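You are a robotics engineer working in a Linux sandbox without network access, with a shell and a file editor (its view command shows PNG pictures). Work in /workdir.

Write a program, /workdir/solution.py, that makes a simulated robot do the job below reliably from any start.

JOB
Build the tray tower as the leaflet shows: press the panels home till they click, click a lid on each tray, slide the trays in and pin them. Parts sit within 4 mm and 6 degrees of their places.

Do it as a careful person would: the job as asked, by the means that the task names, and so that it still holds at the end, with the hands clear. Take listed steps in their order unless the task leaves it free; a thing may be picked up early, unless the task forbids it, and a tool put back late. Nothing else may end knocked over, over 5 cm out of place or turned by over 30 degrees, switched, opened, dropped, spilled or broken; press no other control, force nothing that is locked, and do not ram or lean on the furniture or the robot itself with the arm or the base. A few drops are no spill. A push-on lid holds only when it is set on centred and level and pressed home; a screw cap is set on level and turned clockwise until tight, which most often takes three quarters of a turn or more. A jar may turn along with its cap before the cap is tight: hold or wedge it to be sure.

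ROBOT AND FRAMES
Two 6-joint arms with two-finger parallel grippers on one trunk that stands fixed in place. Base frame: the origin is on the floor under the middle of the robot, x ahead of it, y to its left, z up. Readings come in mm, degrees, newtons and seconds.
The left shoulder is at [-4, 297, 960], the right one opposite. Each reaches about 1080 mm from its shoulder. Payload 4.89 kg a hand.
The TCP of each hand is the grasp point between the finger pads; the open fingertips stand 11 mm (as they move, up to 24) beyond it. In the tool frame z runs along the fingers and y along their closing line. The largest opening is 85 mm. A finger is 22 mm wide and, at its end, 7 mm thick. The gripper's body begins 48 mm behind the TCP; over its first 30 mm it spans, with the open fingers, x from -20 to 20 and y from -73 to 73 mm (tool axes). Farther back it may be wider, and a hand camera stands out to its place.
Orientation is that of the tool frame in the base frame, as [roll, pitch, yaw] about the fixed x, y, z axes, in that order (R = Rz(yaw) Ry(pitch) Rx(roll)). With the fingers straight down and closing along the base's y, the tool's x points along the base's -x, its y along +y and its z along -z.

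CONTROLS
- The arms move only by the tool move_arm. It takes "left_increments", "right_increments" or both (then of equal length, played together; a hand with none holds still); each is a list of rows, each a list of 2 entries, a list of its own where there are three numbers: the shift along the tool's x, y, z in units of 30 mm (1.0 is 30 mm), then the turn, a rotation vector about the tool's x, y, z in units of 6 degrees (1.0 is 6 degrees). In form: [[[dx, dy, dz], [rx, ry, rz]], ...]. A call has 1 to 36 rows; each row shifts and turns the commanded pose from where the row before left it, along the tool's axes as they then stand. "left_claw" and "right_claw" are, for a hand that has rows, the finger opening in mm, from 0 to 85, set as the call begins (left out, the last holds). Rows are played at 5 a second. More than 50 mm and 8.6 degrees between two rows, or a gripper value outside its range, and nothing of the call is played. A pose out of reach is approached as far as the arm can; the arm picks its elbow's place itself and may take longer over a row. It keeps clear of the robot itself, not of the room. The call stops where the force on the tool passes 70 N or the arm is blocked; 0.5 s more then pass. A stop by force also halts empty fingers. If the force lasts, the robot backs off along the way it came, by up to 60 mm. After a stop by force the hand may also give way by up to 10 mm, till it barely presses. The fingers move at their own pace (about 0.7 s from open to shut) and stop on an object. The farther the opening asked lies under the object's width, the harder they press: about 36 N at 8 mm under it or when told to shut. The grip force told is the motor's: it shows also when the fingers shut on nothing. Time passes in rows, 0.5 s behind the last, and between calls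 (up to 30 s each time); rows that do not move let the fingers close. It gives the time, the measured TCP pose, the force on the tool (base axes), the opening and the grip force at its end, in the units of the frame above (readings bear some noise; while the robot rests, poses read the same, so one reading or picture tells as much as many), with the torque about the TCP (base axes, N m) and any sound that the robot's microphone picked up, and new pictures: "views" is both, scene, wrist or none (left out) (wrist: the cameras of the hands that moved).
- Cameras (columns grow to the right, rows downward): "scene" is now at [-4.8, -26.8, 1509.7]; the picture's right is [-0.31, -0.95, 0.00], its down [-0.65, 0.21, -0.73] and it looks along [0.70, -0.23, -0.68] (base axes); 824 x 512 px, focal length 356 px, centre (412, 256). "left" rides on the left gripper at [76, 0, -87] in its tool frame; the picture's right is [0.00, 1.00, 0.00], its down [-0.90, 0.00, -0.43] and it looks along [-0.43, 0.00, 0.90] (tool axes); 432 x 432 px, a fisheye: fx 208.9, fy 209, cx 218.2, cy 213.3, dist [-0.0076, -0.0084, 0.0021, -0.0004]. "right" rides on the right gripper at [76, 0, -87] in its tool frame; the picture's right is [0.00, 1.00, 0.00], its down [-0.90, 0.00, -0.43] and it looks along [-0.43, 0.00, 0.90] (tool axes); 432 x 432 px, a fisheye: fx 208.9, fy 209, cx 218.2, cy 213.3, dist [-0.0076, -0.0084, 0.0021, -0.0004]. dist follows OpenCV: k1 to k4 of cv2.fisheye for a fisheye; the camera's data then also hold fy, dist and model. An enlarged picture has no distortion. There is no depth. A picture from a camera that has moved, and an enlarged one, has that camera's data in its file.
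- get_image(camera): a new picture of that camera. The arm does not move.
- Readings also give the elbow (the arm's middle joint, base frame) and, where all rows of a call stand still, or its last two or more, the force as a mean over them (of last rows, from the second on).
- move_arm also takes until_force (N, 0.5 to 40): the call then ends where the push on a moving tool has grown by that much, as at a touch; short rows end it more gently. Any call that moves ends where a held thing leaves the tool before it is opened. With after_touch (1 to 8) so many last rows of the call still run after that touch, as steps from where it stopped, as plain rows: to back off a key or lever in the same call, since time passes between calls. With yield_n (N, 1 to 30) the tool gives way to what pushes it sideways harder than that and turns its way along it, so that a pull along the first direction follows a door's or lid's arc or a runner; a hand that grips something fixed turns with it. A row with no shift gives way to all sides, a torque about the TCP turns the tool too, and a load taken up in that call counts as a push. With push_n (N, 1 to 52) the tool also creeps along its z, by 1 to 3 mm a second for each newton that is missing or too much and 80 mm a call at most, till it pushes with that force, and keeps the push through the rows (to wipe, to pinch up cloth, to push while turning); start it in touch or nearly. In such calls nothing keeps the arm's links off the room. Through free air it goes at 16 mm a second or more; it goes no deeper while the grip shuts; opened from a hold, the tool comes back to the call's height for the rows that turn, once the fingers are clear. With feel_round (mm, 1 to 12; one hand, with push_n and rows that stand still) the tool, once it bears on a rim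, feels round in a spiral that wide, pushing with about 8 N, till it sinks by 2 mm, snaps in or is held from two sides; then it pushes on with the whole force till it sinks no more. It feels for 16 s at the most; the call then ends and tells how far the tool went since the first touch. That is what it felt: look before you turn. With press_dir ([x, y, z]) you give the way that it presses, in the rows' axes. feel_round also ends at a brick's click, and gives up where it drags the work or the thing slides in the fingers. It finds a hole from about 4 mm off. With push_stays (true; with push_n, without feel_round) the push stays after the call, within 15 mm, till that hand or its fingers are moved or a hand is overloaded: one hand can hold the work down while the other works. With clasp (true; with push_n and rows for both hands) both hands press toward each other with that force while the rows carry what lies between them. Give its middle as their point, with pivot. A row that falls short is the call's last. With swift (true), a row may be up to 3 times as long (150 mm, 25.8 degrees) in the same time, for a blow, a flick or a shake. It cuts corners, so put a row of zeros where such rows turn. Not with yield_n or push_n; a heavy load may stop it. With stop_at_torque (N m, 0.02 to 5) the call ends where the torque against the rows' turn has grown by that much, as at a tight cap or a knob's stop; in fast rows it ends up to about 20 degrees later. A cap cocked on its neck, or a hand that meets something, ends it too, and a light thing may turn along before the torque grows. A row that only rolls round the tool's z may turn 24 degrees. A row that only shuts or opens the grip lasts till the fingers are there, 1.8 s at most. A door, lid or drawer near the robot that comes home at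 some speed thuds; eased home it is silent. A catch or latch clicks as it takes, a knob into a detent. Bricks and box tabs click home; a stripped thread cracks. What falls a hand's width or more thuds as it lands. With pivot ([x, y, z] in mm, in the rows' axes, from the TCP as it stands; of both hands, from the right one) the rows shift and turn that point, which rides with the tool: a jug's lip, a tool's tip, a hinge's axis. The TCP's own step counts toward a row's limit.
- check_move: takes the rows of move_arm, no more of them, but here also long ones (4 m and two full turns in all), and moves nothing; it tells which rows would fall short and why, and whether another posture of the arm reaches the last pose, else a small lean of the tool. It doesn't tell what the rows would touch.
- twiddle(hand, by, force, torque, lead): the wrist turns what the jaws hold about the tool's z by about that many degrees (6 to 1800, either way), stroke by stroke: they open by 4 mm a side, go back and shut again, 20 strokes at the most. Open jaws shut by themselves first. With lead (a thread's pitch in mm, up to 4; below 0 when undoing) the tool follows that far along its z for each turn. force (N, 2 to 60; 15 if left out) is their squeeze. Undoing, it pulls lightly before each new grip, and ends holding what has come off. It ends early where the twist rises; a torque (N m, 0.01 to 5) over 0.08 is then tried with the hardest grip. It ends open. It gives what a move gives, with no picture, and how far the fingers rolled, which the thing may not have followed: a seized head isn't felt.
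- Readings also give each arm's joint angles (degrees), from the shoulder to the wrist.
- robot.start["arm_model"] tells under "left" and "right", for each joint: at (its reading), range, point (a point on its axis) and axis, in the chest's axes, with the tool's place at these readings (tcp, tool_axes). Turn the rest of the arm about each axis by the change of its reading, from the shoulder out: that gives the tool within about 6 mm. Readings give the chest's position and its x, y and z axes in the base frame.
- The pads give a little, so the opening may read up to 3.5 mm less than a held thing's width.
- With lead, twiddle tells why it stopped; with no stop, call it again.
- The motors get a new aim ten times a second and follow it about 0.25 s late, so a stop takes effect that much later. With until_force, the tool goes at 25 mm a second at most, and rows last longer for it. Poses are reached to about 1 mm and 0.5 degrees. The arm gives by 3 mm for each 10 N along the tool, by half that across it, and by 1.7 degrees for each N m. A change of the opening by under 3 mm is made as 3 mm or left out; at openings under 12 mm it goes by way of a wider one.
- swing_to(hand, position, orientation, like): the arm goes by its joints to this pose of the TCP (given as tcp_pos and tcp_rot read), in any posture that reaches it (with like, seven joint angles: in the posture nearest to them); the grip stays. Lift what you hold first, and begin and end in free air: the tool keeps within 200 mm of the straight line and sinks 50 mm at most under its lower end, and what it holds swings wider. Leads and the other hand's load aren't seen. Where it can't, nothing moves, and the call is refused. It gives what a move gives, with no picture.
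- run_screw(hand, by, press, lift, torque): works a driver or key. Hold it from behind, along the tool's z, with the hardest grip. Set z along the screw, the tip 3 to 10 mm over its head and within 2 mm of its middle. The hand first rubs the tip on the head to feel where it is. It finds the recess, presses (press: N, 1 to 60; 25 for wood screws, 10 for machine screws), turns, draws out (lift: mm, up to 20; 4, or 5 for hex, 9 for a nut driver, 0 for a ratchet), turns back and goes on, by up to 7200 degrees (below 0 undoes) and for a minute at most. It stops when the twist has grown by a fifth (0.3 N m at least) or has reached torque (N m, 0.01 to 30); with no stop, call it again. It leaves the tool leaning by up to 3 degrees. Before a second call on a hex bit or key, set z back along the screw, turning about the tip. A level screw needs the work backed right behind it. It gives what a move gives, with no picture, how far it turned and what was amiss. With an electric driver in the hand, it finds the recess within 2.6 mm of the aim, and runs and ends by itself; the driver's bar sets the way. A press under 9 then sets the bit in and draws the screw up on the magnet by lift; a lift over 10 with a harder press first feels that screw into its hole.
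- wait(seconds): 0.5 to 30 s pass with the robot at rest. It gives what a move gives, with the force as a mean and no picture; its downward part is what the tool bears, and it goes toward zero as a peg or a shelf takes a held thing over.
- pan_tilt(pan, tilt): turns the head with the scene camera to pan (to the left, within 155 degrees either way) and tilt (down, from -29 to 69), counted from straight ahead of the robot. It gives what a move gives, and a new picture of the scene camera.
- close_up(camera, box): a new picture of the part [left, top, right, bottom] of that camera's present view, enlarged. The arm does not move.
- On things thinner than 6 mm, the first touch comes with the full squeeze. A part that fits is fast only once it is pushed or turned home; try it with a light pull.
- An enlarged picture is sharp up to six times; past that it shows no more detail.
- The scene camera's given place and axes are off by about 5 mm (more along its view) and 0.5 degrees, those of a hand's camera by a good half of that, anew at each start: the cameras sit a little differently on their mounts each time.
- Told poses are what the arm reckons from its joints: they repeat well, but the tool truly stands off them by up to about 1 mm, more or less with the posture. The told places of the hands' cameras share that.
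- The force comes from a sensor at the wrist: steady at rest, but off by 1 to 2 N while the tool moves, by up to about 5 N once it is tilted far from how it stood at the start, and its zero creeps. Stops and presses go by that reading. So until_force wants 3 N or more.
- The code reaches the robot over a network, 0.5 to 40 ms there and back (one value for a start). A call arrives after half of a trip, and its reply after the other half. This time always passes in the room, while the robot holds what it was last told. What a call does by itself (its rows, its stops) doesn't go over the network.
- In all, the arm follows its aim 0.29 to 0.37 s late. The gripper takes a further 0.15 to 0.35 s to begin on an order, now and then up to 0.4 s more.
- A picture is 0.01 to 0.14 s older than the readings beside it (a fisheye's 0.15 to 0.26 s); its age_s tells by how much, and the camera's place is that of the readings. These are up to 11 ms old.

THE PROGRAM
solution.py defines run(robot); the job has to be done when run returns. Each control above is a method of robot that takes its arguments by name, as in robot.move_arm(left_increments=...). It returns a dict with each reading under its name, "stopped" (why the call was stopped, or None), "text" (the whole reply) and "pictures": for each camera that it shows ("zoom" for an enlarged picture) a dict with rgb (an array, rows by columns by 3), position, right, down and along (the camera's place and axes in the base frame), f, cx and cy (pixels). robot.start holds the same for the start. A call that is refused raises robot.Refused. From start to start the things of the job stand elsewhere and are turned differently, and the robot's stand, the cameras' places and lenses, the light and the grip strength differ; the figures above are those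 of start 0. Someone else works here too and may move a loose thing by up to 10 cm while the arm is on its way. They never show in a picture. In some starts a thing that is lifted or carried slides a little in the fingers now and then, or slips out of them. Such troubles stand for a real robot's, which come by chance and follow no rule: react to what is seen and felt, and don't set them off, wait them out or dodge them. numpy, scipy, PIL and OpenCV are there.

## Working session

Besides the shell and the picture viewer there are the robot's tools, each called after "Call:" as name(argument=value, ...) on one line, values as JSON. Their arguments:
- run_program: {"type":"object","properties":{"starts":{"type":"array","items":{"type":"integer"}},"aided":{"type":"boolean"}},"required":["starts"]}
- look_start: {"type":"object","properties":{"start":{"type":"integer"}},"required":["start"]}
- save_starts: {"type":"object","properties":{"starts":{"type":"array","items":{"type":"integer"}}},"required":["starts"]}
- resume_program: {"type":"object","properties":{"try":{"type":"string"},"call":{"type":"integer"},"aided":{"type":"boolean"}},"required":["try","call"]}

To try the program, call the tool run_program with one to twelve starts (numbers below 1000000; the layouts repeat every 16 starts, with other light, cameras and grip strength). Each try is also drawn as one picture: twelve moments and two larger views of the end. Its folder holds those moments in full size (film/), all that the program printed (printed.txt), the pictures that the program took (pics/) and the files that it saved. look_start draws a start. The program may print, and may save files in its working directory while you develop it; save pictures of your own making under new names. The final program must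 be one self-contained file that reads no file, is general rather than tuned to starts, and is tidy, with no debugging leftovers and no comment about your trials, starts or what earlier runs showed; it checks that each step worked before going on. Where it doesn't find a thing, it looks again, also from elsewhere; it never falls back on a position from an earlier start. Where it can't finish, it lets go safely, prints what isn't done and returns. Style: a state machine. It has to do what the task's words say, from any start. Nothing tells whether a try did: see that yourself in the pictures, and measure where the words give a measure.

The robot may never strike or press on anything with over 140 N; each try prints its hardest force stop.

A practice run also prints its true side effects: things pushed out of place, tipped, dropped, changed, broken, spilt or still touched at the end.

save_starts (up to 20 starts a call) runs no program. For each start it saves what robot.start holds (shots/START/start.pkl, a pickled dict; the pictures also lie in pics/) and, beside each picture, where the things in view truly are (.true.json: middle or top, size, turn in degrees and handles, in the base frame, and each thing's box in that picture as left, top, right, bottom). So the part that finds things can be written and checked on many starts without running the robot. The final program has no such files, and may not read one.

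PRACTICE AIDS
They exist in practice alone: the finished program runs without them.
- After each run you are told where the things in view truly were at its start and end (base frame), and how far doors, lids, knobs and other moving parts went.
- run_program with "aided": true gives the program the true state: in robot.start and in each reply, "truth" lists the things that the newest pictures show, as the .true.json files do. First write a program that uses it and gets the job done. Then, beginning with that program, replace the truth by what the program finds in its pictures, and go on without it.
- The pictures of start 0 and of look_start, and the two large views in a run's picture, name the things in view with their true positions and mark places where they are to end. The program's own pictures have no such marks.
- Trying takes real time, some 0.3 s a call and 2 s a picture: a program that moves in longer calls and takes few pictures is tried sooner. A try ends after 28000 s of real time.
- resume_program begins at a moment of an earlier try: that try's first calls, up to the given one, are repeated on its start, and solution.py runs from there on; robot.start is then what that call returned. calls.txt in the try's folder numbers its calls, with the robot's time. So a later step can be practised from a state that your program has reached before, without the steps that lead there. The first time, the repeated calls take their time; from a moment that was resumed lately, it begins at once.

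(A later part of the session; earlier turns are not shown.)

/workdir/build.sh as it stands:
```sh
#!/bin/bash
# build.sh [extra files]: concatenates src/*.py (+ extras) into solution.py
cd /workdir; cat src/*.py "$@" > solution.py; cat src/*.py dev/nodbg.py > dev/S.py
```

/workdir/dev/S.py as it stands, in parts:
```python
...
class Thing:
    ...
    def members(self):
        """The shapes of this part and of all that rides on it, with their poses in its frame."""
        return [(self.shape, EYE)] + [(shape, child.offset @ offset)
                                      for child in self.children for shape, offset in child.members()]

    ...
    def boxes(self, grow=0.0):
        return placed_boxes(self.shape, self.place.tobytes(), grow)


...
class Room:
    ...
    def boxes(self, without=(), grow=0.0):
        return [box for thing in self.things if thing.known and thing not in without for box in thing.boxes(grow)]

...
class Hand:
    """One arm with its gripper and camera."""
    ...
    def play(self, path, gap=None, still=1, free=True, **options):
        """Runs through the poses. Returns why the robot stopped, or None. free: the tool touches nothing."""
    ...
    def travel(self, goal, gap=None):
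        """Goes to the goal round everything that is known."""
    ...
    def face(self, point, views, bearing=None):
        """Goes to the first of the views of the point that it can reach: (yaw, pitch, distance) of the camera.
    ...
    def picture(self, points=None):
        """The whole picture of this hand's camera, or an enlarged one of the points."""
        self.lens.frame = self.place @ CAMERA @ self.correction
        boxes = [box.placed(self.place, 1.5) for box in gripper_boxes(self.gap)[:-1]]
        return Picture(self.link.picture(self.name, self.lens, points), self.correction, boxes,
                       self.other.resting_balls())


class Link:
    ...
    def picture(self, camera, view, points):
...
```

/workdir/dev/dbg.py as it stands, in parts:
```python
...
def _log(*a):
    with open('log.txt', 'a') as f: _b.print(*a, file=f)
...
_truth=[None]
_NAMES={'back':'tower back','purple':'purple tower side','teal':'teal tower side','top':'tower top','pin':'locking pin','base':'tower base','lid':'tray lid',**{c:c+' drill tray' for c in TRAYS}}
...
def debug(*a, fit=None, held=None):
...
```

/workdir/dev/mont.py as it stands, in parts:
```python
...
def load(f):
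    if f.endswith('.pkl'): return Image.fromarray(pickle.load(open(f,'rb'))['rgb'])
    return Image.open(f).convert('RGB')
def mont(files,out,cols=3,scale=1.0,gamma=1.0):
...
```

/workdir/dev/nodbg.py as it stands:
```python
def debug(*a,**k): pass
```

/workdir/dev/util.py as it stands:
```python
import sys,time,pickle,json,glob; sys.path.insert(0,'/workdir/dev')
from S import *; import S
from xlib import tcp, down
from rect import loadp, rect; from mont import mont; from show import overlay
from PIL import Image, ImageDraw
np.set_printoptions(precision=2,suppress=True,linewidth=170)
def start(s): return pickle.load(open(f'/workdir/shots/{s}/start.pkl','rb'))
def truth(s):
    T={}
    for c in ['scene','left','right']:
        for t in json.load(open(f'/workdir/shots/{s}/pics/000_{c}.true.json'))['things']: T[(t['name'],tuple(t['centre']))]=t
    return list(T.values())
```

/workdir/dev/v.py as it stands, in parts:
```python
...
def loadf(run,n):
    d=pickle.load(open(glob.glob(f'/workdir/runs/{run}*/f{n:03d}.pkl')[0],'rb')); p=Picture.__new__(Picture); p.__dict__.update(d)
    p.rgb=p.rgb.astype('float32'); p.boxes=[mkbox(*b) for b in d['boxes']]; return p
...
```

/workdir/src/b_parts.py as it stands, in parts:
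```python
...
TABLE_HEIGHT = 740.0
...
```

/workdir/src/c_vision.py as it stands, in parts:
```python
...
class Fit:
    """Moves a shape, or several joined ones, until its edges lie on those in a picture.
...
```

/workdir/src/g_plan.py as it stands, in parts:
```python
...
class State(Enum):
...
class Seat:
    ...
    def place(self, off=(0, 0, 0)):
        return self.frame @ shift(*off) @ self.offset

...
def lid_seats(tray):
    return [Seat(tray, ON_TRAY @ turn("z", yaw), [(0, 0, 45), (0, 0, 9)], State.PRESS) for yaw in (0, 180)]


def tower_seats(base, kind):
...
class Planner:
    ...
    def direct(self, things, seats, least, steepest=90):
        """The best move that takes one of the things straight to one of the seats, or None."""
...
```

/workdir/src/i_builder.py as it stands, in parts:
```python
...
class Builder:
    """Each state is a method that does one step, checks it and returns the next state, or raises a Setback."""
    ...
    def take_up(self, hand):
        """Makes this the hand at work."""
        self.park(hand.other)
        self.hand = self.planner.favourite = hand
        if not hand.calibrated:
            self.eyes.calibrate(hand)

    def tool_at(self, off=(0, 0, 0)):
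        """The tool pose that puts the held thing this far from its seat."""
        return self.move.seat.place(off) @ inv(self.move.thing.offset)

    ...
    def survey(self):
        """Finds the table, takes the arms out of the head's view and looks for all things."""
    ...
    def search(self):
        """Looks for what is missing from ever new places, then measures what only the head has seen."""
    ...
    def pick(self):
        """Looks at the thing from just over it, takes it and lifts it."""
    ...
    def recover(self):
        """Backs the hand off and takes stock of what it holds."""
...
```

View /workdir/m0.png

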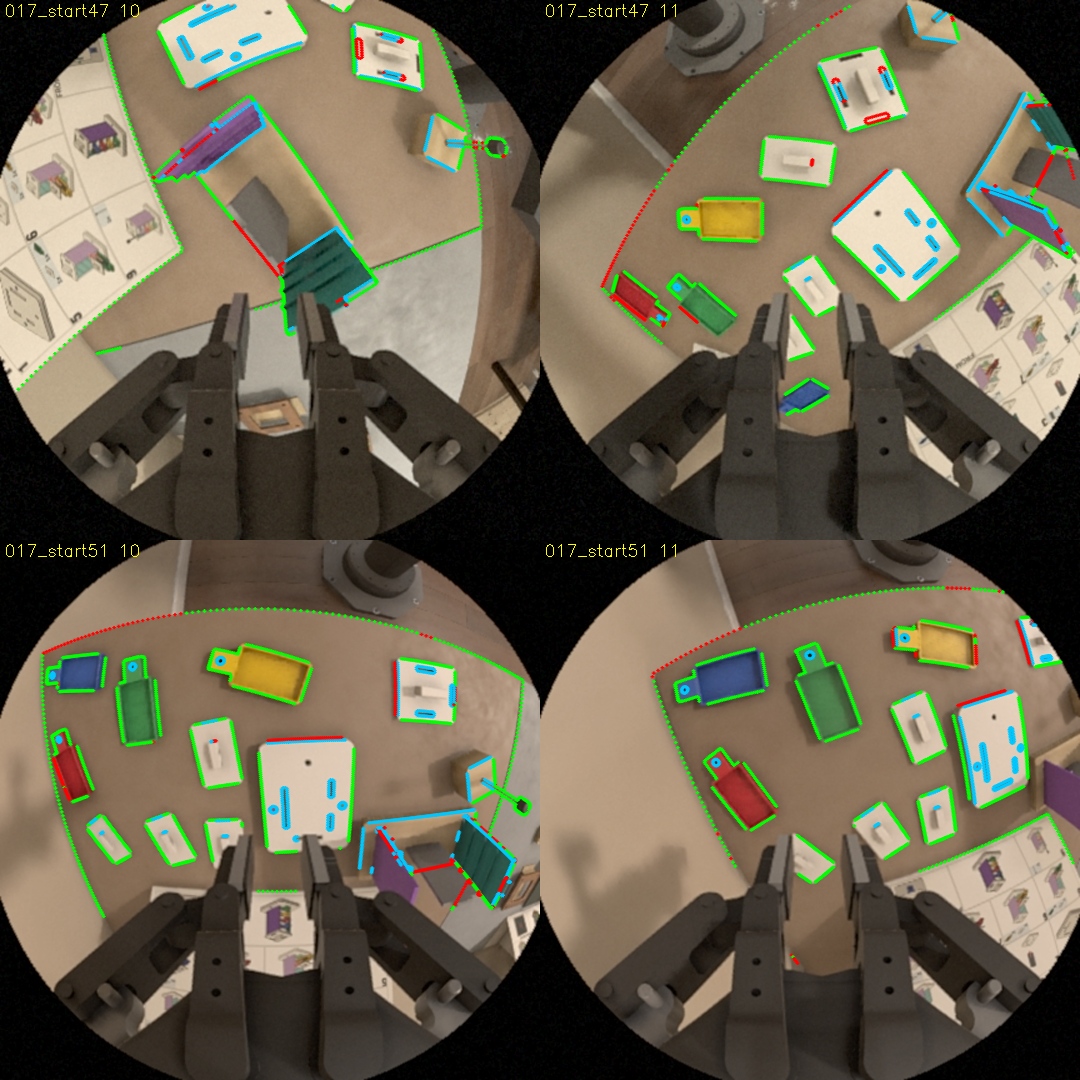

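```bash
cd /workdir; grep -n -B3 -A2 'left the tool' runs/017_start51/calls.txt runs/017_start44/calls.txt | cut -c1-420 | head -40; head -5 runs/017_start51/calls.txt | cut -c1-300; grep -E 'find (top|red)|locate (top|red)|left the tool' runs/017_start44/log.txt | cut -c1-140
```

```text
1 7.1 s move_arm
2 9.2 s move_arm
3 9.2 s get_image
4 10.4 s close_up
5 22.0 s move_arm
   find red (array([ 794.86, -498.66]), np.float64(-74.53326509180414)) 
   find top (array([608.71, -22.26]), np.float64(-85.64773464192778)) 
   locate top [ 8.55 12.47  0.3  -0.34] 1.00 0.98 66 [0.19 0.31 0.37] #6.6
   locate red [14.65 11.81  0.6  -0.07] 0.96 0.97 130 [0.28 0.25 0.33] #7.2
   locate top [ 0.6  -0.25 -0.01  0.14] 1.00 1.00 99 [0.04 0.07 0.09] #25.0
     * move_arm stopped in row 9 (right hand): the held thing left the tool; the commanded pose is now the measured one ['heard: thud']
carry: the right hand was stopped on its way: stopped in row 9 (right hand): the held thing left the tool; the commanded pose is now the mea
   find top (array([625.02, -28.86]), np.float64(-75.21178386579082)) 
   locate top [-0.72  0.05  0.27  0.12] 1.00 1.00 99 [0.04 0.07 0.09] #27.0
   locate red [ 0.65 -0.57 -1.48 -0.17] 0.96 0.96 126 [0.15 0.08 0.14] #55.1
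   locate red [ 1.99 -1.35 -0.94 -0.  ] 0.92 0.91 72 [0.51 0.43 0.2 ] #56.1
   locate red [-0.91  0.47  1.27 -0.5 ] 0.96 0.89 127 [0.14 0.07 0.13] #57.0
   locate red [-0.1  -0.17 -0.46 -0.04] 0.96 0.89 127 [0.15 0.07 0.13] #58.0
   locate red [-0.24  0.05 -0.16 -0.07] 0.97 0.95 127 [0.14 0.07 0.13] #60.0
   locate red [-0.52 -0.18  0.98  0.4 ] 0.95 0.91 110 [0.06 0.27 0.07] #61.0
     * move_arm stopped in row 7 (right hand): the held thing left the tool; the commanded pose is now the measured one ['heard: thud']
carry: the right hand was stopped on its way: stopped in row 7 (right hand): the held thing left the tool; the commanded pose is now the mea
   find red (array([ 814.74, -511.57]), np.float64(-120.64472884635751)) 
   locate red [0.05 0.19 0.35 0.1 ] 0.97 0.93 110 [0.06 0.27 0.07] #63.0
     * move_arm stopped in row 8 (right hand): the held thing left the tool; the commanded pose is now the measured one []
   find red (array([ 816.33, -512.13]), np.float64(-120.39305734688187)) 
   locate red [ 0.22 -0.29  0.51  0.07] 0.96 0.91 112 [0.06 0.25 0.07] #65.0
```

```bash
cd /workdir/dev; cat > drop.py <<'E'


# dev: induced drops.  DROPS: name -> list of path lengths (mm) after which the thing is let go
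DROPS = {}
_play = Hand.play
def _dplay(self, path, gap=None, still=1, free=True, **o):
    path = list(path)
    if self.load is not getattr(self, '_held', None):
        self._held, self._way = self.load, 0.0
        key = self.load and (self.load.name if self.load.name in DROPS else self.load.kind)
        self._limit = DROPS[key].pop(0) if DROPS.get(key) else None
    if self.load and self._limit is not None and gap is None:
        last = self.aim
        for i, tool in enumerate(path):
            self._way += np.linalg.norm(tool[:3, 3] - last[:3, 3]); last = tool
            if self._way > self._limit:
                if i > 1: _play(self, path[:i - 1], still=0, free=False)
                w = self.gap
                _play(self, path[max(i - 1, 0):i + 3], gap=w + 5, still=2)
                _play(self, [], gap=0)
                _log('   DROP', self.load.name, self._limit, self.place[:3, 3])
                self._limit = None
                return 'the held thing left the tool (induced)'
    return _play(self, path, gap, still, free, **o)
Hand.play = _dplay
E
cat > drop1.py <<'E'


def run(robot):
    b = Builder(robot); b.survey(); b.search()
    rng = np.random.default_rng(int(abs(robot.start['left_tcp_pos'][0]) * 10) + int(robot.start['pictures']['scene']['rgb'].sum()) % 1000)
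    for name in ('back', 'purple', 'teal', 'pin', 'top', 'lid 1', 'yellow'):
        t = b.parts[name]
        DROPS[name] = [rng.choice([rng.uniform(25, 55), rng.uniform(55, 110), rng.uniform(55, 110), rng.uniform(110, 250)])]
        seats = lid_seats(b.parts['green']) if t.kind == 'lid' else tower_seats(b.parts['base'], name)
        b.planner.seat_margins = {}
        move = b.planner.direct([t], seats, 0)
        if not move: _log('no move', name); continue
        try:
            b.take_up(move.hand); b.move = move
            if b.pick() is not State.CARRY: continue
            hand = b.hand
            hand.travel(b.tool_at(move.seat.lead_in[0]))
            hand.play([], gap=hand.gap + 5, still=3); hand.play([], gap=0); _log('   DROP at end', name)
        except Setback as e:
            _log('setback', e)
        hand = b.hand; focus = t.place[:3, 3]
        b.recover()
        for views in ([(0, 10, 340), (0, 25, 340), (0, 40, 420), (0, 55, 420)], [(60, 25, 340), (-60, 25, 340), (35, 40, 420), (-35, 40, 420)]):
            if hand.face(np.r_[focus[:2], TABLE_HEIGHT], views):
                p = hand.picture()
                f = Fit(b.room.table.members(), b.room.table.place, p, (1, 1, 1, .1, .1, .1), b.room.boxes())
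                debug('shot', name, fit=f)
                pickle.dump(dict(table=b.room.table.place, things={x.name: x.place for x in b.room.things if x.known}, name=name, focus=focus), open(f'w{p.tag:03d}.pkl', 'wb'))
        for x in _truth[0]:
            if x['name'] == _NAMES[t.kind]: _log('   LANDED', name, x)
E
cd ..; ./build.sh dev/dbg.py dev/drop.py dev/drop1.py; python3 -c "import solution"
```

```text
(no output)
```

Call:
run_program(starts=[16,17,18,20,21,22,23,24], aided=true)

```text
start 16: the program ran to its end; ended at 278 s after 145 calls; force stops 0; side effects: none; picture: runs/018_start16/film.png
truly, at the start (base frame, mm): tower base middle [738.0, -205.0, 749.0], turned 90.0 degrees; green drill tray middle [726.0, -480.0, 747.0], turned -80.0 degrees; yellow drill tray middle [698.0, -318.0, 747.0], turned -88.0 degrees; red drill tray middle [711.0, -582.0, 747.0], turned 95.0 degrees; blue drill tray middle [724.0, -393.0, 747.0], turned -88.0 degrees; locking pin middle [689.0, 86.0, 815.0], turned -82.0 degrees; teal tower side middle [848.0, 133.0, 822.0], turned -85.0 degrees; tower back middle [855.0, 51.0, 822.0], turned -85.0 degrees; purple tower side middle [862.0, -31.0, 822.0], turned -85.0 degrees; tower top middle [702.0, -75.0, 754.0], turned 76.0 degrees; tray lid middle [1006.0, -549.0, 747.0], turned -2.0 degrees; tray lid middle [894.0, -189.0, 747.0], turned -97.0 degrees; tray lid middle [918.0, -521.0, 747.0], turned 163.0 degrees; tray lid middle [900.0, -315.0, 747.0], turned -114.0 degrees; pin block middle [689.0, 86.0, 762.0], turned -82.0 degrees; panel rack middle [855.0, 51.0, 749.0], turned -85.0 degrees
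truly, at the end (base frame, mm): tower base middle [738.0, -205.0, 749.0], turned 90.0 degrees; green drill tray middle [726.0, -480.0, 747.0], turned -80.0 degrees; yellow drill tray middle [694.0, -315.0, 747.0], turned -91.0 degrees; red drill tray middle [711.0, -582.0, 747.0], turned 95.0 degrees; blue drill tray middle [724.0, -393.0, 747.0], turned -88.0 degrees; locking pin middle [685.0, 88.0, 815.0], turned -83.0 degrees; teal tower side middle [761.0, 9.0, 756.0], turned 16.0 degrees; tower back middle [726.0, 18.0, 743.0], turned -87.0 degrees; purple tower side middle [808.0, -199.0, 763.0], turned 121.0 degrees; tower top middle [699.0, -83.0, 754.0], turned 76.0 degrees; tray lid middle [1006.0, -549.0, 747.0], turned -2.0 degrees; tray lid middle [910.0, -187.0, 747.0], turned -86.0 degrees; tray lid middle [918.0, -521.0, 747.0], turned 163.0 degrees; tray lid middle [832.0, -384.0, 747.0], turned -170.0 degrees; leaflet middle [1092.0, -222.0, 873.0], turned -96.0 degrees

start 17: the program ran to its end; ended at 247 s after 144 calls; force stops 0; side effects: none; picture: runs/018_start17/film.png
truly, at the start (base frame, mm): tower base middle [639.0, 518.0, 749.0], turned -39.0 degrees; green drill tray middle [752.0, 204.0, 747.0], turned -53.0 degrees; yellow drill tray middle [606.0, 316.0, 747.0], turned 149.0 degrees; red drill tray middle [786.0, 77.0, 747.0], turned -31.0 degrees; blue drill tray middle [698.0, 286.0, 747.0], turned -41.0 degrees; locking pin middle [349.0, 574.0, 815.0], turned -17.0 degrees; teal tower side middle [447.0, 773.0, 822.0], turned -53.0 degrees; tower back middle [496.0, 707.0, 822.0], turned -53.0 degrees; purple tower side middle [546.0, 641.0, 822.0], turned -53.0 degrees; tower top middle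 [459.0, 407.0, 754.0], turned -49.0 degrees; tray lid middle [894.0, 333.0, 747.0], turned -29.0 degrees; tray lid middle [738.0, 452.0, 747.0], turned -38.0 degrees; tray lid middle [980.0, 287.0, 747.0], turned 138.0 degrees; tray lid middle [807.0, 398.0, 747.0], turned -49.0 degrees; roof knob middle [233.0, 986.0, 770.0], turned -45.0 degrees; pin block middle [349.0, 574.0, 762.0], turned -17.0 degrees
truly, at the end (base frame, mm): tower base middle [639.0, 518.0, 749.0], turned -39.0 degrees; green drill tray middle [752.0, 204.0, 747.0], turned -53.0 degrees; yellow drill tray middle [600.0, 320.0, 747.0], turned 153.0 degrees; red drill tray middle [786.0, 77.0, 747.0], turned -31.0 degrees; blue drill tray middle [698.0, 286.0, 747.0], turned -41.0 degrees; locking pin middle [460.0, 490.0, 746.0], turned 51.0 degrees; teal tower side middle [575.0, 725.0, 758.0], turned -143.0 degrees; tower back middle [474.0, 564.0, 743.0], turned 58.0 degrees; purple tower side middle [613.0, 558.0, 763.0], turned -35.0 degrees; tower top middle [453.0, 404.0, 754.0], turned -50.0 degrees; tray lid middle [894.0, 333.0, 747.0], turned -29.0 degrees; tray lid middle [738.0, 452.0, 747.0], turned -38.0 degrees; tray lid middle [981.0, 287.0, 747.0], turned 139.0 degrees; tray lid middle [807.0, 398.0, 747.0], turned -49.0 degrees; pin block middle [349.0, 574.0, 762.0], turned -17.0 degrees

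start 18: the program ran to its end; ended at 264 s after 137 calls; force stops 0; side effects: none; picture: runs/018_start18/film.png
truly, at the start (base frame, mm): tower base middle [773.0, -150.0, 749.0], turned -83.0 degrees; green drill tray middle [601.0, -421.0, 747.0], turned -89.0 degrees; yellow drill tray middle [574.0, -188.0, 747.0], turned 65.0 degrees; red drill tray middle [609.0, -510.0, 747.0], turned -91.0 degrees; blue drill tray middle [585.0, -344.0, 747.0], turned -84.0 degrees; locking pin middle [576.0, 125.0, 815.0], turned -109.0 degrees; teal tower side middle [764.0, 157.0, 822.0], turned -76.0 degrees; tower back middle [785.0, 77.0, 822.0], turned -76.0 degrees; purple tower side middle [805.0, -3.0, 822.0], turned -76.0 degrees; tower top middle [633.0, 22.0, 754.0], turned 93.0 degrees; tray lid middle [753.0, -429.0, 747.0], turned 8.0 degrees; tray lid middle [822.0, -302.0, 747.0], turned -106.0 degrees; tray lid middle [885.0, -514.0, 747.0], turned -180.0 degrees; tray lid middle [874.0, -405.0, 747.0], turned 108.0 degrees; pin block middle [576.0, 125.0, 762.0], turned -109.0 degrees; panel rack middle [785.0, 77.0, 749.0], turned -76.0 degrees
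truly, at the end (base frame, mm): tower base middle [773.0, -151.0, 749.0], turned -83.0 degrees; green drill tray middle [601.0, -421.0, 747.0], turned -89.0 degrees; yellow drill tray middle [573.0, -190.0, 747.0], turned 57.0 degrees; red drill tray middle [609.0, -510.0, 747.0], turned -91.0 degrees; blue drill tray middle [585.0, -344.0, 747.0], turned -84.0 degrees; locking pin middle [695.0, -99.0, 761.0], turned 174.0 degrees; teal tower side middle [784.0, -32.0, 767.0], turned -83.0 degrees; tower back middle [706.0, 68.0, 766.0], turned -82.0 degrees; purple tower side middle [826.0, -104.0, 764.0], turned -83.0 degrees; tower top middle [634.0, 21.0, 754.0], turned 93.0 degrees; tray lid middle [753.0, -429.0, 747.0], turned 8.0 degrees; tray lid middle [822.0, -302.0, 747.0], turned -106.0 degrees; tray lid middle [885.0, -514.0, 747.0], turned -180.0 degrees; tray lid middle [864.0, -405.0, 747.0], turned 107.0 degrees; pin block middle [576.0, 125.0, 762.0], turned -109.0 degrees; panel rack middle [785.0, 77.0, 749.0], turned -76.0 degrees

start 20: the program crashed; ended at 212 s after 110 calls; force stops 0; side effects: tower purple is still touched; picture: runs/018_start20/film.png
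truly, at the start (base frame, mm): tower base middle [748.0, -193.0, 749.0], turned -82.0 degrees; green drill tray middle [667.0, -485.0, 747.0], turned -90.0 degrees; yellow drill tray middle [580.0, -274.0, 747.0], turned 76.0 degrees; red drill tray middle [595.0, -568.0, 747.0], turned 94.0 degrees; blue drill tray middle [616.0, -405.0, 747.0], turned -98.0 degrees; locking pin middle [656.0, 82.0, 815.0], turned -71.0 degrees; teal tower side middle [805.0, 99.0, 822.0], turned -79.0 degrees; tower back middle [820.0, 18.0, 822.0], turned -79.0 degrees; purple tower side middle [835.0, -63.0, 822.0], turned -79.0 degrees; tower top middle [654.0, -47.0, 754.0], turned 111.0 degrees; tray lid middle [864.0, -476.0, 747.0], turned -92.0 degrees; tray lid middle [742.0, -313.0, 747.0], turned -87.0 degrees; tray lid middle [818.0, -567.0, 747.0], turned -124.0 degrees; tray lid middle [889.0, -401.0, 747.0], turned -86.0 degrees; pin block middle [656.0, 82.0, 762.0], turned -71.0 degrees; panel rack middle [820.0, 18.0, 749.0], turned -79.0 degrees
truly, at the end (base frame, mm): tower base middle [758.0, -283.0, 749.0], turned -96.0 degrees; green drill tray middle [667.0, -485.0, 747.0], turned -90.0 degrees; yellow drill tray middle [580.0, -274.0, 747.0], turned 76.0 degrees; red drill tray middle [595.0, -568.0, 747.0], turned 94.0 degrees; blue drill tray middle [616.0, -405.0, 747.0], turned -98.0 degrees; locking pin middle [678.0, 1.0, 774.0], turned 38.0 degrees; teal tower side middle [807.0, 61.0, 832.0], turned -73.0 degrees; tower back middle [823.0, 18.0, 822.0], turned -80.0 degrees; purple tower side middle [766.0, -322.0, 829.0], turned -96.0 degrees; tower top middle [654.0, -47.0, 754.0], turned 111.0 degrees; tray lid middle [864.0, -476.0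, 747.0], turned -92.0 degrees; tray lid middle [739.0, -368.0, 747.0], turned -96.0 degrees; tray lid middle [818.0, -567.0, 747.0], turned -124.0 degrees; tray lid middle [889.0, -401.0, 747.0], turned -86.0 degrees; panel rack middle [820.0, 18.0, 749.0], turned -79.0 degrees; leaflet middle [1037.0, -113.0, 873.0], turned -81.0 degrees
Traceback (most recent call last):
  File "solution.py", line 2217, in run
    hand = b.hand; focus = t.place[:3, 3]
                           ~~~~~~~^^^^^^^
TypeError: 'NoneType' object is not subscriptable

start 21: the program ran to its end; ended at 316 s after 163 calls; force stops 0; side effects: none; picture: runs/018_start21/film.png
truly, at the start (base frame, mm): tower base middle [797.0, -143.0, 749.0], turned -90.0 degrees; green drill tray middle [694.0, -458.0, 747.0], turned -86.0 degrees; yellow drill tray middle [629.0, -237.0, 747.0], turned 83.0 degrees; red drill tray middle [692.0, -564.0, 747.0], turned 82.0 degrees; blue drill tray middle [656.0, -374.0, 747.0], turned -88.0 degrees; locking pin middle [611.0, 64.0, 815.0], turned -106.0 degrees; teal tower side middle [891.0, 141.0, 822.0], turned -97.0 degrees; tower back middle [881.0, 59.0, 822.0], turned -97.0 degrees; purple tower side middle [871.0, -23.0, 822.0], turned -97.0 degrees; tower top middle [638.0, -108.0, 754.0], turned -151.0 degrees; tray lid middle [986.0, -352.0, 747.0], turned 126.0 degrees; tray lid middle [868.0, -245.0, 747.0], turned -89.0 degrees; tray lid middle [871.0, -497.0, 747.0], turned -146.0 degrees; tray lid middle [827.0, -354.0, 747.0], turned -113.0 degrees; pin block middle [611.0, 64.0, 762.0], turned -106.0 degrees; panel rack middle [881.0, 59.0, 749.0], turned -97.0 degrees
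truly, at the end (base frame, mm): tower base middle [797.0, -143.0, 749.0], turned -90.0 degrees; green drill tray middle [694.0, -458.0, 747.0], turned -86.0 degrees; yellow drill tray middle [628.0, -209.0, 747.0], turned 61.0 degrees; red drill tray middle [692.0, -564.0, 747.0], turned 82.0 degrees; blue drill tray middle [656.0, -374.0, 747.0], turned -88.0 degrees; locking pin middle [611.0, 64.0, 815.0], turned -106.0 degrees; teal tower side middle [891.0, 141.0, 822.0], turned -97.0 degrees; tower back middle [881.0, 59.0, 822.0], turned -97.0 degrees; purple tower side middle [871.0, -23.0, 822.0], turned -97.0 degrees; tower top middle [639.0, -111.0, 754.0], turned -147.0 degrees; tray lid middle [986.0, -352.0, 747.0], turned 126.0 degrees; tray lid middle [948.0, -269.0, 747.0], turned -89.0 degrees; tray lid middle [871.0, -497.0, 747.0], turned -146.0 degrees; tray lid middle [827.0, -354.0, 747.0], turned -113.0 degrees; pin block middle [611.0, 64.0, 762.0], turned -106.0 degrees

start 22: the program ran to its end; ended at 277 s after 144 calls; force stops 0; side effects: none; picture: runs/018_start22/film.png
truly, at the start (base frame, mm): tower base middle [823.0, -223.0, 749.0], turned -109.0 degrees; green drill tray middle [729.0, -535.0, 747.0], turned -90.0 degrees; yellow drill tray middle [638.0, -321.0, 747.0], turned 134.0 degrees; red drill tray middle [700.0, -637.0, 747.0], turned -87.0 degrees; blue drill tray middle [678.0, -445.0, 747.0], turned 81.0 degrees; locking pin middle [690.0, 30.0, 815.0], turned -63.0 degrees; teal tower side middle [867.0, 79.0, 822.0], turned -93.0 degrees; tower back middle [864.0, -3.0, 822.0], turned -93.0 degrees; purple tower side middle [860.0, -86.0, 822.0], turned -93.0 degrees; tower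 top middle [639.0, -96.0, 754.0], turned -108.0 degrees; tray lid middle [898.0, -532.0, 747.0], turned -94.0 degrees; tray lid middle [795.0, -361.0, 747.0], turned 97.0 degrees; tray lid middle [913.0, -624.0, 747.0], turned -105.0 degrees; tray lid middle [815.0, -450.0, 747.0], turned -86.0 degrees; pin block middle [690.0, 30.0, 762.0], turned -63.0 degrees; panel rack middle [864.0, -3.0, 749.0], turned -93.0 degrees
truly, at the end (base frame, mm): tower base middle [823.0, -223.0, 749.0], turned -109.0 degrees; green drill tray middle [729.0, -536.0, 747.0], turned -90.0 degrees; yellow drill tray middle [659.0, -271.0, 747.0], turned 173.0 degrees; red drill tray middle [700.0, -637.0, 747.0], turned -87.0 degrees; blue drill tray middle [678.0, -445.0, 747.0], turned 81.0 degrees; locking pin middle [663.0, 102.0, 771.0], turned 85.0 degrees; teal tower side middle [864.0, 46.0, 831.0], turned -93.0 degrees; tower back middle [856.0, -3.0, 822.0], turned -93.0 degrees; purple tower side middle [821.0, -261.0, 829.0], turned -109.0 degrees; tower top middle [637.0, -98.0, 754.0], turned -107.0 degrees; tray lid middle [898.0, -532.0, 747.0], turned -94.0 degrees; tray lid middle [795.0, -361.0, 747.0], turned 97.0 degrees; tray lid middle [913.0, -624.0, 747.0], turned -105.0 degrees; tray lid middle [746.0, -530.0, 761.0], turned -95.0 degrees; pin block middle [690.0, 30.0, 762.0], turned -63.0 degrees; panel rack middle [864.0, -3.0, 749.0], turned -93.0 degrees

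start 23: the program ran to its end; ended at 274 s after 152 calls; force stops 0; side effects: none; picture: runs/018_start23/film.png
truly, at the start (base frame, mm): tower base middle [749.0, -136.0, 749.0], turned -95.0 degrees; green drill tray middle [670.0, -446.0, 747.0], turned -91.0 degrees; yellow drill tray middle [685.0, -264.0, 747.0], turned -70.0 degrees; red drill tray middle [564.0, -534.0, 747.0], turned -92.0 degrees; blue drill tray middle [629.0, -362.0, 747.0], turned 90.0 degrees; locking pin middle [664.0, 158.0, 815.0], turned -103.0 degrees; teal tower side middle [778.0, 165.0, 822.0], turned -86.0 degrees; tower back middle [783.0, 83.0, 822.0], turned -86.0 degrees; purple tower side middle [788.0, 1.0, 822.0], turned -86.0 degrees; tower top middle [595.0, 15.0, 754.0], turned 44.0 degrees; tray lid middle [811.0, -443.0, 747.0], turned -94.0 degrees; tray lid middle [853.0, -265.0, 747.0], turned -179.0 degrees; tray lid middle [953.0, -532.0, 747.0], turned 90.0 degrees; tray lid middle [908.0, -395.0, 747.0], turned -2.0 degrees; pin block middle [664.0, 158.0, 762.0], turned -103.0 degrees; panel rack middle [783.0, 83.0, 749.0], turned -86.0 degrees
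truly, at the end (base frame, mm): tower base middle [749.0, -136.0, 749.0], turned -95.0 degrees; green drill tray middle [670.0, -446.0, 747.0], turned -91.0 degrees; yellow drill tray middle [685.0, -263.0, 747.0], turned -69.0 degrees; red drill tray middle [564.0, -534.0, 747.0], turned -92.0 degrees; blue drill tray middle [629.0, -362.0, 747.0], turned 90.0 degrees; locking pin middle [682.0, 46.0, 746.0], turned -162.0 degrees; teal tower side middle [779.0, 76.0, 769.0], turned 4.0 degrees; tower back middle [872.0, 89.0, 759.0], turned -86.0 degrees; purple tower side middle [788.0, 0.0, 822.0], turned -86.0 degrees; tower top middle [602.0, 11.0, 754.0], turned 39.0 degrees; tray lid middle [786.0, -445.0, 747.0], turned -97.0 degrees; tray lid middle [853.0, -265.0, 747.0], turned -179.0 degrees; tray lid middle [953.0, -532.0, 747.0], turned 90.0 degrees; tray lid middle [908.0, -395.0, 747.0], turned -2.0 degrees; leaflet middle [1064.0, -158.0, 873.0], turned -86.0 degrees

start 24: the program ran to its end; ended at 241 s after 124 calls; force stops 0; side effects: none; picture: runs/018_start24/film.png
truly, at the start (base frame, mm): tower base middle [823.0, -122.0, 749.0], turned 87.0 degrees; green drill tray middle [656.0, -430.0, 747.0], turned -89.0 degrees; yellow drill tray middle [618.0, -249.0, 747.0], turned 74.0 degrees; red drill tray middle [649.0, -530.0, 747.0], turned 61.0 degrees; blue drill tray middle [638.0, -354.0, 747.0], turned -90.0 degrees; locking pin middle [613.0, 85.0, 815.0], turned -88.0 degrees; teal tower side middle [835.0, 154.0, 822.0], turned -89.0 degrees; tower back middle [836.0, 71.0, 822.0], turned -89.0 degrees; purple tower side middle [836.0, -11.0, 822.0], turned -89.0 degrees; tower top middle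 [629.0, -83.0, 754.0], turned -164.0 degrees; tray lid middle [914.0, -417.0, 747.0], turned -95.0 degrees; tray lid middle [801.0, -249.0, 747.0], turned -80.0 degrees; tray lid middle [976.0, -521.0, 747.0], turned -30.0 degrees; tray lid middle [795.0, -359.0, 747.0], turned -68.0 degrees; pin block middle [613.0, 85.0, 762.0], turned -88.0 degrees; panel rack middle [836.0, 71.0, 749.0], turned -89.0 degrees
truly, at the end (base frame, mm): tower base middle [823.0, -122.0, 749.0], turned 87.0 degrees; green drill tray middle [656.0, -430.0, 747.0], turned -89.0 degrees; yellow drill tray middle [651.0, -233.0, 747.0], turned 75.0 degrees; red drill tray middle [649.0, -530.0, 747.0], turned 61.0 degrees; blue drill tray middle [638.0, -354.0, 747.0], turned -90.0 degrees; locking pin middle [592.0, 0.0, 746.0], turned 123.0 degrees; teal tower side middle [835.0, 154.0, 822.0], turned -89.0 degrees; tower back middle [730.0, 56.0, 753.0], turned -89.0 degrees; purple tower side middle [837.0, -11.0, 822.0], turned -89.0 degrees; tower top middle [647.0, -91.0, 754.0], turned -132.0 degrees; tray lid middle [914.0, -417.0, 747.0], turned -95.0 degrees; tray lid middle [801.0, -249.0, 747.0], turned -80.0 degrees; tray lid middle [976.0, -521.0, 747.0], turned -30.0 degrees; tray lid middle [776.0, -369.0, 747.0], turned -66.0 degrees; leaflet middle [1057.0, -88.0, 873.0], turned -79.0 degrees; pin block middle [613.0, 85.0, 762.0], turned -88.0 degrees
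```

```bash
cd /workdir; for r in runs/018*; do echo $r; grep -E 'DROP|LANDED|no move' $r/log.txt | grep -v 'LANDED lid' | sed -e "s/'name': '[a-z ]*', //" -e "s/'size': [^]]*], //" | cut -c1-150; done; cd dev; cat > d1.py <<'E'
from v import *
ims=[]
for r in sys.argv[2:]:
    for w in sorted(glob.glob(f'/workdir/runs/{r}*/w*.pkl'))[::2]:
        n=int(w[-7:-4]); d=pickle.load(open(w,'rb'))
        if d['name'] not in sys.argv[1].split(','): continue
        p=loadf(r,n); im=cv2.resize((255*(p.rgb/255)**.8).astype('uint8')[20:330,40:390],None,fx=1.15,fy=1.15)
        cv2.putText(im,f"{r[-2:]} {n} {d['name']}",(4,16),0,.55,(255,255,0),1); ims.append(Image.fromarray(im))
mont(ims,'/workdir/m0.png',4)
E
python3 d1.py back,purple,teal,pin 018_start16 018_start17 018_start18 018_start20
```

```text
runs/018_start16
   DROP back 109.81611479589097 [800.6   4.8 948.7]
   LANDED back {'centre': [726.0, 18.0, 743.0], 'yaw': -87.0, 'tilt': 90, 'foot_top_z': [740.0, 746.0]}
   DROP purple 109.43718457676285 [812.6 -92.1 945.1]
   LANDED purple {'centre': [808.0, -199.0, 763.0], 'yaw': 121.0, 'tilt': 90, 'foot_top_z': [758.0, 769.0]}
   DROP teal 162.1881669267667 [806.6  -5.5 945.6]
   LANDED teal {'centre': [760.0, 9.0, 757.0], 'yaw': 5.0, 'tilt': 97, 'foot_top_z': [741.0, 773.0]}
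   DROP pin 47.19168999765038 [683.8  86.8 948.9]
   LANDED pin {'centre': [685.0, 88.0, 815.0], 'yaw': -83.0, 'tilt': 2, 'foot_top_z': [745.0, 885.0]}
   DROP top 54.019991110915754 [705.9 -75.7 830.2]
   LANDED top {'centre': [699.0, -83.0, 754.0], 'yaw': 76.0, 'tilt': 0, 'foot_top_z': [740.0, 768.0]}
   DROP lid 1 152.26806389138116 [ 806.3 -408.6  825.9]
   DROP yellow 27.270846737451162 [ 654.9 -320.1  814.3]
   LANDED yellow {'centre': [694.0, -315.0, 747.0], 'yaw': -91.0, 'tilt': 0, 'foot_top_z': [740.0, 754.0]}
runs/018_start17
   DROP back 83.97787645356277 [ 496.1  706.3 1051.3]
   LANDED back {'centre': [496.0, 707.0, 822.0], 'yaw': -53.0, 'tilt': 0, 'foot_top_z': [747.0, 897.0]}
   DROP purple 81.06761383704033 [614.3 550.7 942. ]
   LANDED purple {'centre': [616.0, 554.0, 763.0], 'yaw': -22.0, 'tilt': 90, 'foot_top_z': [758.0, 769.0]}
   DROP teal 148.60045058859887 [560.1 608.2 941.2]
   LANDED teal {'centre': [575.0, 725.0, 758.0], 'yaw': -143.0, 'tilt': 90, 'foot_top_z': [740.0, 776.0]}
   DROP pin 175.8098801179496 [ 526.6  507.  1011.6]
   LANDED pin {'centre': [457.0, 484.0, 746.0], 'yaw': 54.0, 'tilt': 87, 'foot_top_z': [730.0, 762.0]}
   DROP top 38.932780129663136 [454.9 402.3 831.7]
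   LANDED top {'centre': [453.0, 404.0, 754.0], 'yaw': -50.0, 'tilt': 0, 'foot_top_z': [740.0, 768.0]}
   DROP lid 1 49.6807457689042 [977.4 289.  827.1]
   DROP yellow 37.19546905255585 [630.6 358.  820.3]
   LANDED yellow {'centre': [600.0, 320.0, 747.0], 'yaw': 153.0, 'tilt': 0, 'foot_top_z': [740.0, 754.0]}
runs/018_start18
   DROP back 86.06897623544677 [ 755.4   55.1 1035.3]
   LANDED back {'centre': [704.0, 66.0, 766.0], 'yaw': -82.0, 'tilt': 89, 'foot_top_z': [758.0, 775.0]}
   DROP purple 71.87839561654577 [ 785.1 -112.5  940.9]
   LANDED purple {'centre': [823.0, -104.0, 763.0], 'yaw': -43.0, 'tilt': 90, 'foot_top_z': [758.0, 769.0]}
   DROP teal 210.64166348427955 [762.3 -83.9 939.3]
   LANDED teal {'centre': [784.0, -32.0, 767.0], 'yaw': -83.0, 'tilt': 87, 'foot_top_z': [757.0, 776.0]}
   DROP pin 219.806027199515 [ 662.9  -43.5 1001.9]
   LANDED pin {'centre': [695.0, -99.0, 761.0], 'yaw': 174.0, 'tilt': 84, 'foot_top_z': [743.0, 779.0]}
   LANDED top {'centre': [634.0, 21.0, 754.0], 'yaw': 93.0, 'tilt': 0, 'foot_top_z': [740.0, 768.0]}
   DROP lid 1 74.51555263532278 [ 782.1 -408.8  827.1]
   DROP yellow 62.319835331231154 [ 573.7 -179.7  823.1]
   LANDED yellow {'centre': [573.0, -190.0, 747.0], 'yaw': 57.0, 'tilt': 0, 'foot_top_z': [740.0, 754.0]}
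runs/018_start20
   DROP back 29.922661699908822 [819.4  15.4 941.1]
   LANDED back {'centre': [820.0, 18.0, 822.0], 'yaw': -79.0, 'tilt': 0, 'foot_top_z': [747.0, 898.0]}
   DROP at end purple
   LANDED purple {'centre': [761.0, -210.0, 828.0], 'yaw': -82.0, 'tilt': 12, 'foot_top_z': [747.0, 910.0]}
   DROP teal 64.42224629331717 [785.9  39.4 946. ]
   LANDED teal {'centre': [807.0, 61.0, 832.0], 'yaw': -73.0, 'tilt': 10, 'foot_top_z': [757.0, 907.0]}
   DROP pin 74.00058329359796 [668.7  -5.7 978.6]
   LANDED pin {'centre': [678.0, 1.0, 774.0], 'yaw': 34.0, 'tilt': 105, 'foot_top_z': [744.0, 803.0]}
   LANDED top {'centre': [654.0, -47.0, 754.0], 'yaw': 111.0, 'tilt': 0, 'foot_top_z': [740.0, 768.0]}
runs/018_start21
   DROP back 46.04598559073493 [879.9  54.5 948.5]
   LANDED back {'centre': [881.0, 59.0, 822.0], 'yaw': -97.0, 'tilt': 0, 'foot_top_z': [747.0, 897.0]}
   DROP purple 50.7073542300521 [868.5 -24.8 949.2]
   LANDED purple {'centre': [871.0, -23.0, 822.0], 'yaw': -97.0, 'tilt': 0, 'foot_top_z': [747.0, 897.0]}
   DROP teal 50.32880424181966 [888.6 143.  948.9]
   LANDED teal {'centre': [891.0, 141.0, 822.0], 'yaw': -97.0, 'tilt': 0, 'foot_top_z': [747.0, 897.0]}
   DROP pin 34.03740600313748 [608.8  64.7 950.8]
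   LANDED pin {'centre': [611.0, 64.0, 815.0], 'yaw': -106.0, 'tilt': 0, 'foot_top_z': [745.0, 885.0]}
   DROP top 53.22742198243179 [ 635.7 -104.1  830.8]
   LANDED top {'centre': [639.0, -111.0, 754.0], 'yaw': -147.0, 'tilt': 0, 'foot_top_z': [740.0, 768.0]}
   DROP yellow 70.40930974194788 [ 664.  -220.6  832. ]
   LANDED yellow {'centre': [628.0, -209.0, 747.0], 'yaw': 61.0, 'tilt': 0, 'foot_top_z': [740.0, 754.0]}
runs/018_start22
   DROP back 56.34189011266205 [ 841.7  -18.9 1008.8]
   LANDED back {'centre': [856.0, -3.0, 822.0], 'yaw': -93.0, 'tilt': 7, 'foot_top_z': [747.0, 897.0]}
   DROP at end purple
   LANDED purple {'centre': [821.0, -261.0, 829.0], 'yaw': -109.0, 'tilt': 12, 'foot_top_z': [747.0, 911.0]}
   DROP teal 87.7871899062724 [849.6 -16.6 946. ]
   LANDED teal {'centre': [864.0, 46.0, 831.0], 'yaw': -93.0, 'tilt': 14, 'foot_top_z': [756.0, 905.0]}
   DROP pin 64.4830311636756 [695.9  13.2 956.2]
   LANDED pin {'centre': [663.0, 102.0, 771.0], 'yaw': 85.0, 'tilt': 110, 'foot_top_z': [738.0, 805.0]}
   DROP top 31.68724428154544 [633.9 -94.7 831.7]
   LANDED top {'centre': [637.0, -98.0, 754.0], 'yaw': -107.0, 'tilt': 0, 'foot_top_z': [740.0, 768.0]}
   DROP at end lid 1
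   DROP yellow 111.22728435283044 [ 677.3 -261.2  840. ]
   LANDED yellow {'centre': [659.0, -271.0, 747.0], 'yaw': 173.0, 'tilt': 0, 'foot_top_z': [740.0, 754.0]}
runs/018_start23
   DROP back 72.33777563659922 [ 753.5   60.6 1035.8]
   LANDED back {'centre': [864.0, 88.0, 756.0], 'yaw': -86.0, 'tilt': 100, 'foot_top_z': [740.0, 773.0]}
   DROP purple 65.83793431686416 [768.8 -67.1 943.4]
   LANDED purple {'centre': [788.0, 0.0, 822.0], 'yaw': -86.0, 'tilt': 0, 'foot_top_z': [747.0, 897.0]}
   DROP teal 68.5791563236758 [766.6 104.5 947.4]
   LANDED teal {'centre': [779.0, 76.0, 769.0], 'yaw': 4.0, 'tilt': 90, 'foot_top_z': [758.0, 780.0]}
   DROP pin 100.48121431749112 [672.6  87.2 972. ]
   LANDED pin {'centre': [682.0, 46.0, 746.0], 'yaw': -162.0, 'tilt': 87, 'foot_top_z': [730.0, 763.0]}
   DROP top 67.15678224584691 [619.2  -6.5 848.3]
   LANDED top {'centre': [602.0, 11.0, 754.0], 'yaw': 39.0, 'tilt': 0, 'foot_top_z': [740.0, 768.0]}
   DROP lid 1 97.05309571340518 [ 698.7 -443.1  827.2]
   DROP yellow 51.67210629852062 [ 698.1 -258.2  817.4]
   LANDED yellow {'centre': [685.0, -263.0, 747.0], 'yaw': -69.0, 'tilt': 0, 'foot_top_z': [740.0, 754.0]}
runs/018_start24
   DROP back 94.69074158564774 [ 794.4   41.5 1029.6]
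   LANDED back {'centre': [732.0, 56.0, 754.0], 'yaw': -89.0, 'tilt': 98, 'foot_top_z': [740.0, 768.0]}
   DROP purple 48.14120133438857 [836.6 -12.8 948.2]
   LANDED purple {'centre': [837.0, -11.0, 822.0], 'yaw': -89.0, 'tilt': 0, 'foot_top_z': [747.0, 897.0]}
no move teal
   DROP pin 62.01604107920197 [630.   73.  956.2]
   LANDED pin {'centre': [592.0, 0.0, 746.0], 'yaw': 123.0, 'tilt': 87, 'foot_top_z': [730.0, 763.0]}
   DROP top 83.00207751223424 [658.8 -85.  854.9]
   LANDED top {'centre': [647.0, -91.0, 754.0], 'yaw': -132.0, 'tilt': 0, 'foot_top_z': [740.0, 768.0]}
   DROP lid 1 57.49135598299299 [ 733.4 -393.2  826.4]
   DROP yellow 99.65059680631552 [ 725.2 -199.2  836. ]
   LANDED yellow {'centre': [651.0, -233.0, 747.0], 'yaw': 75.0, 'tilt': 0, 'foot_top_z': [740.0, 754.0]}
```

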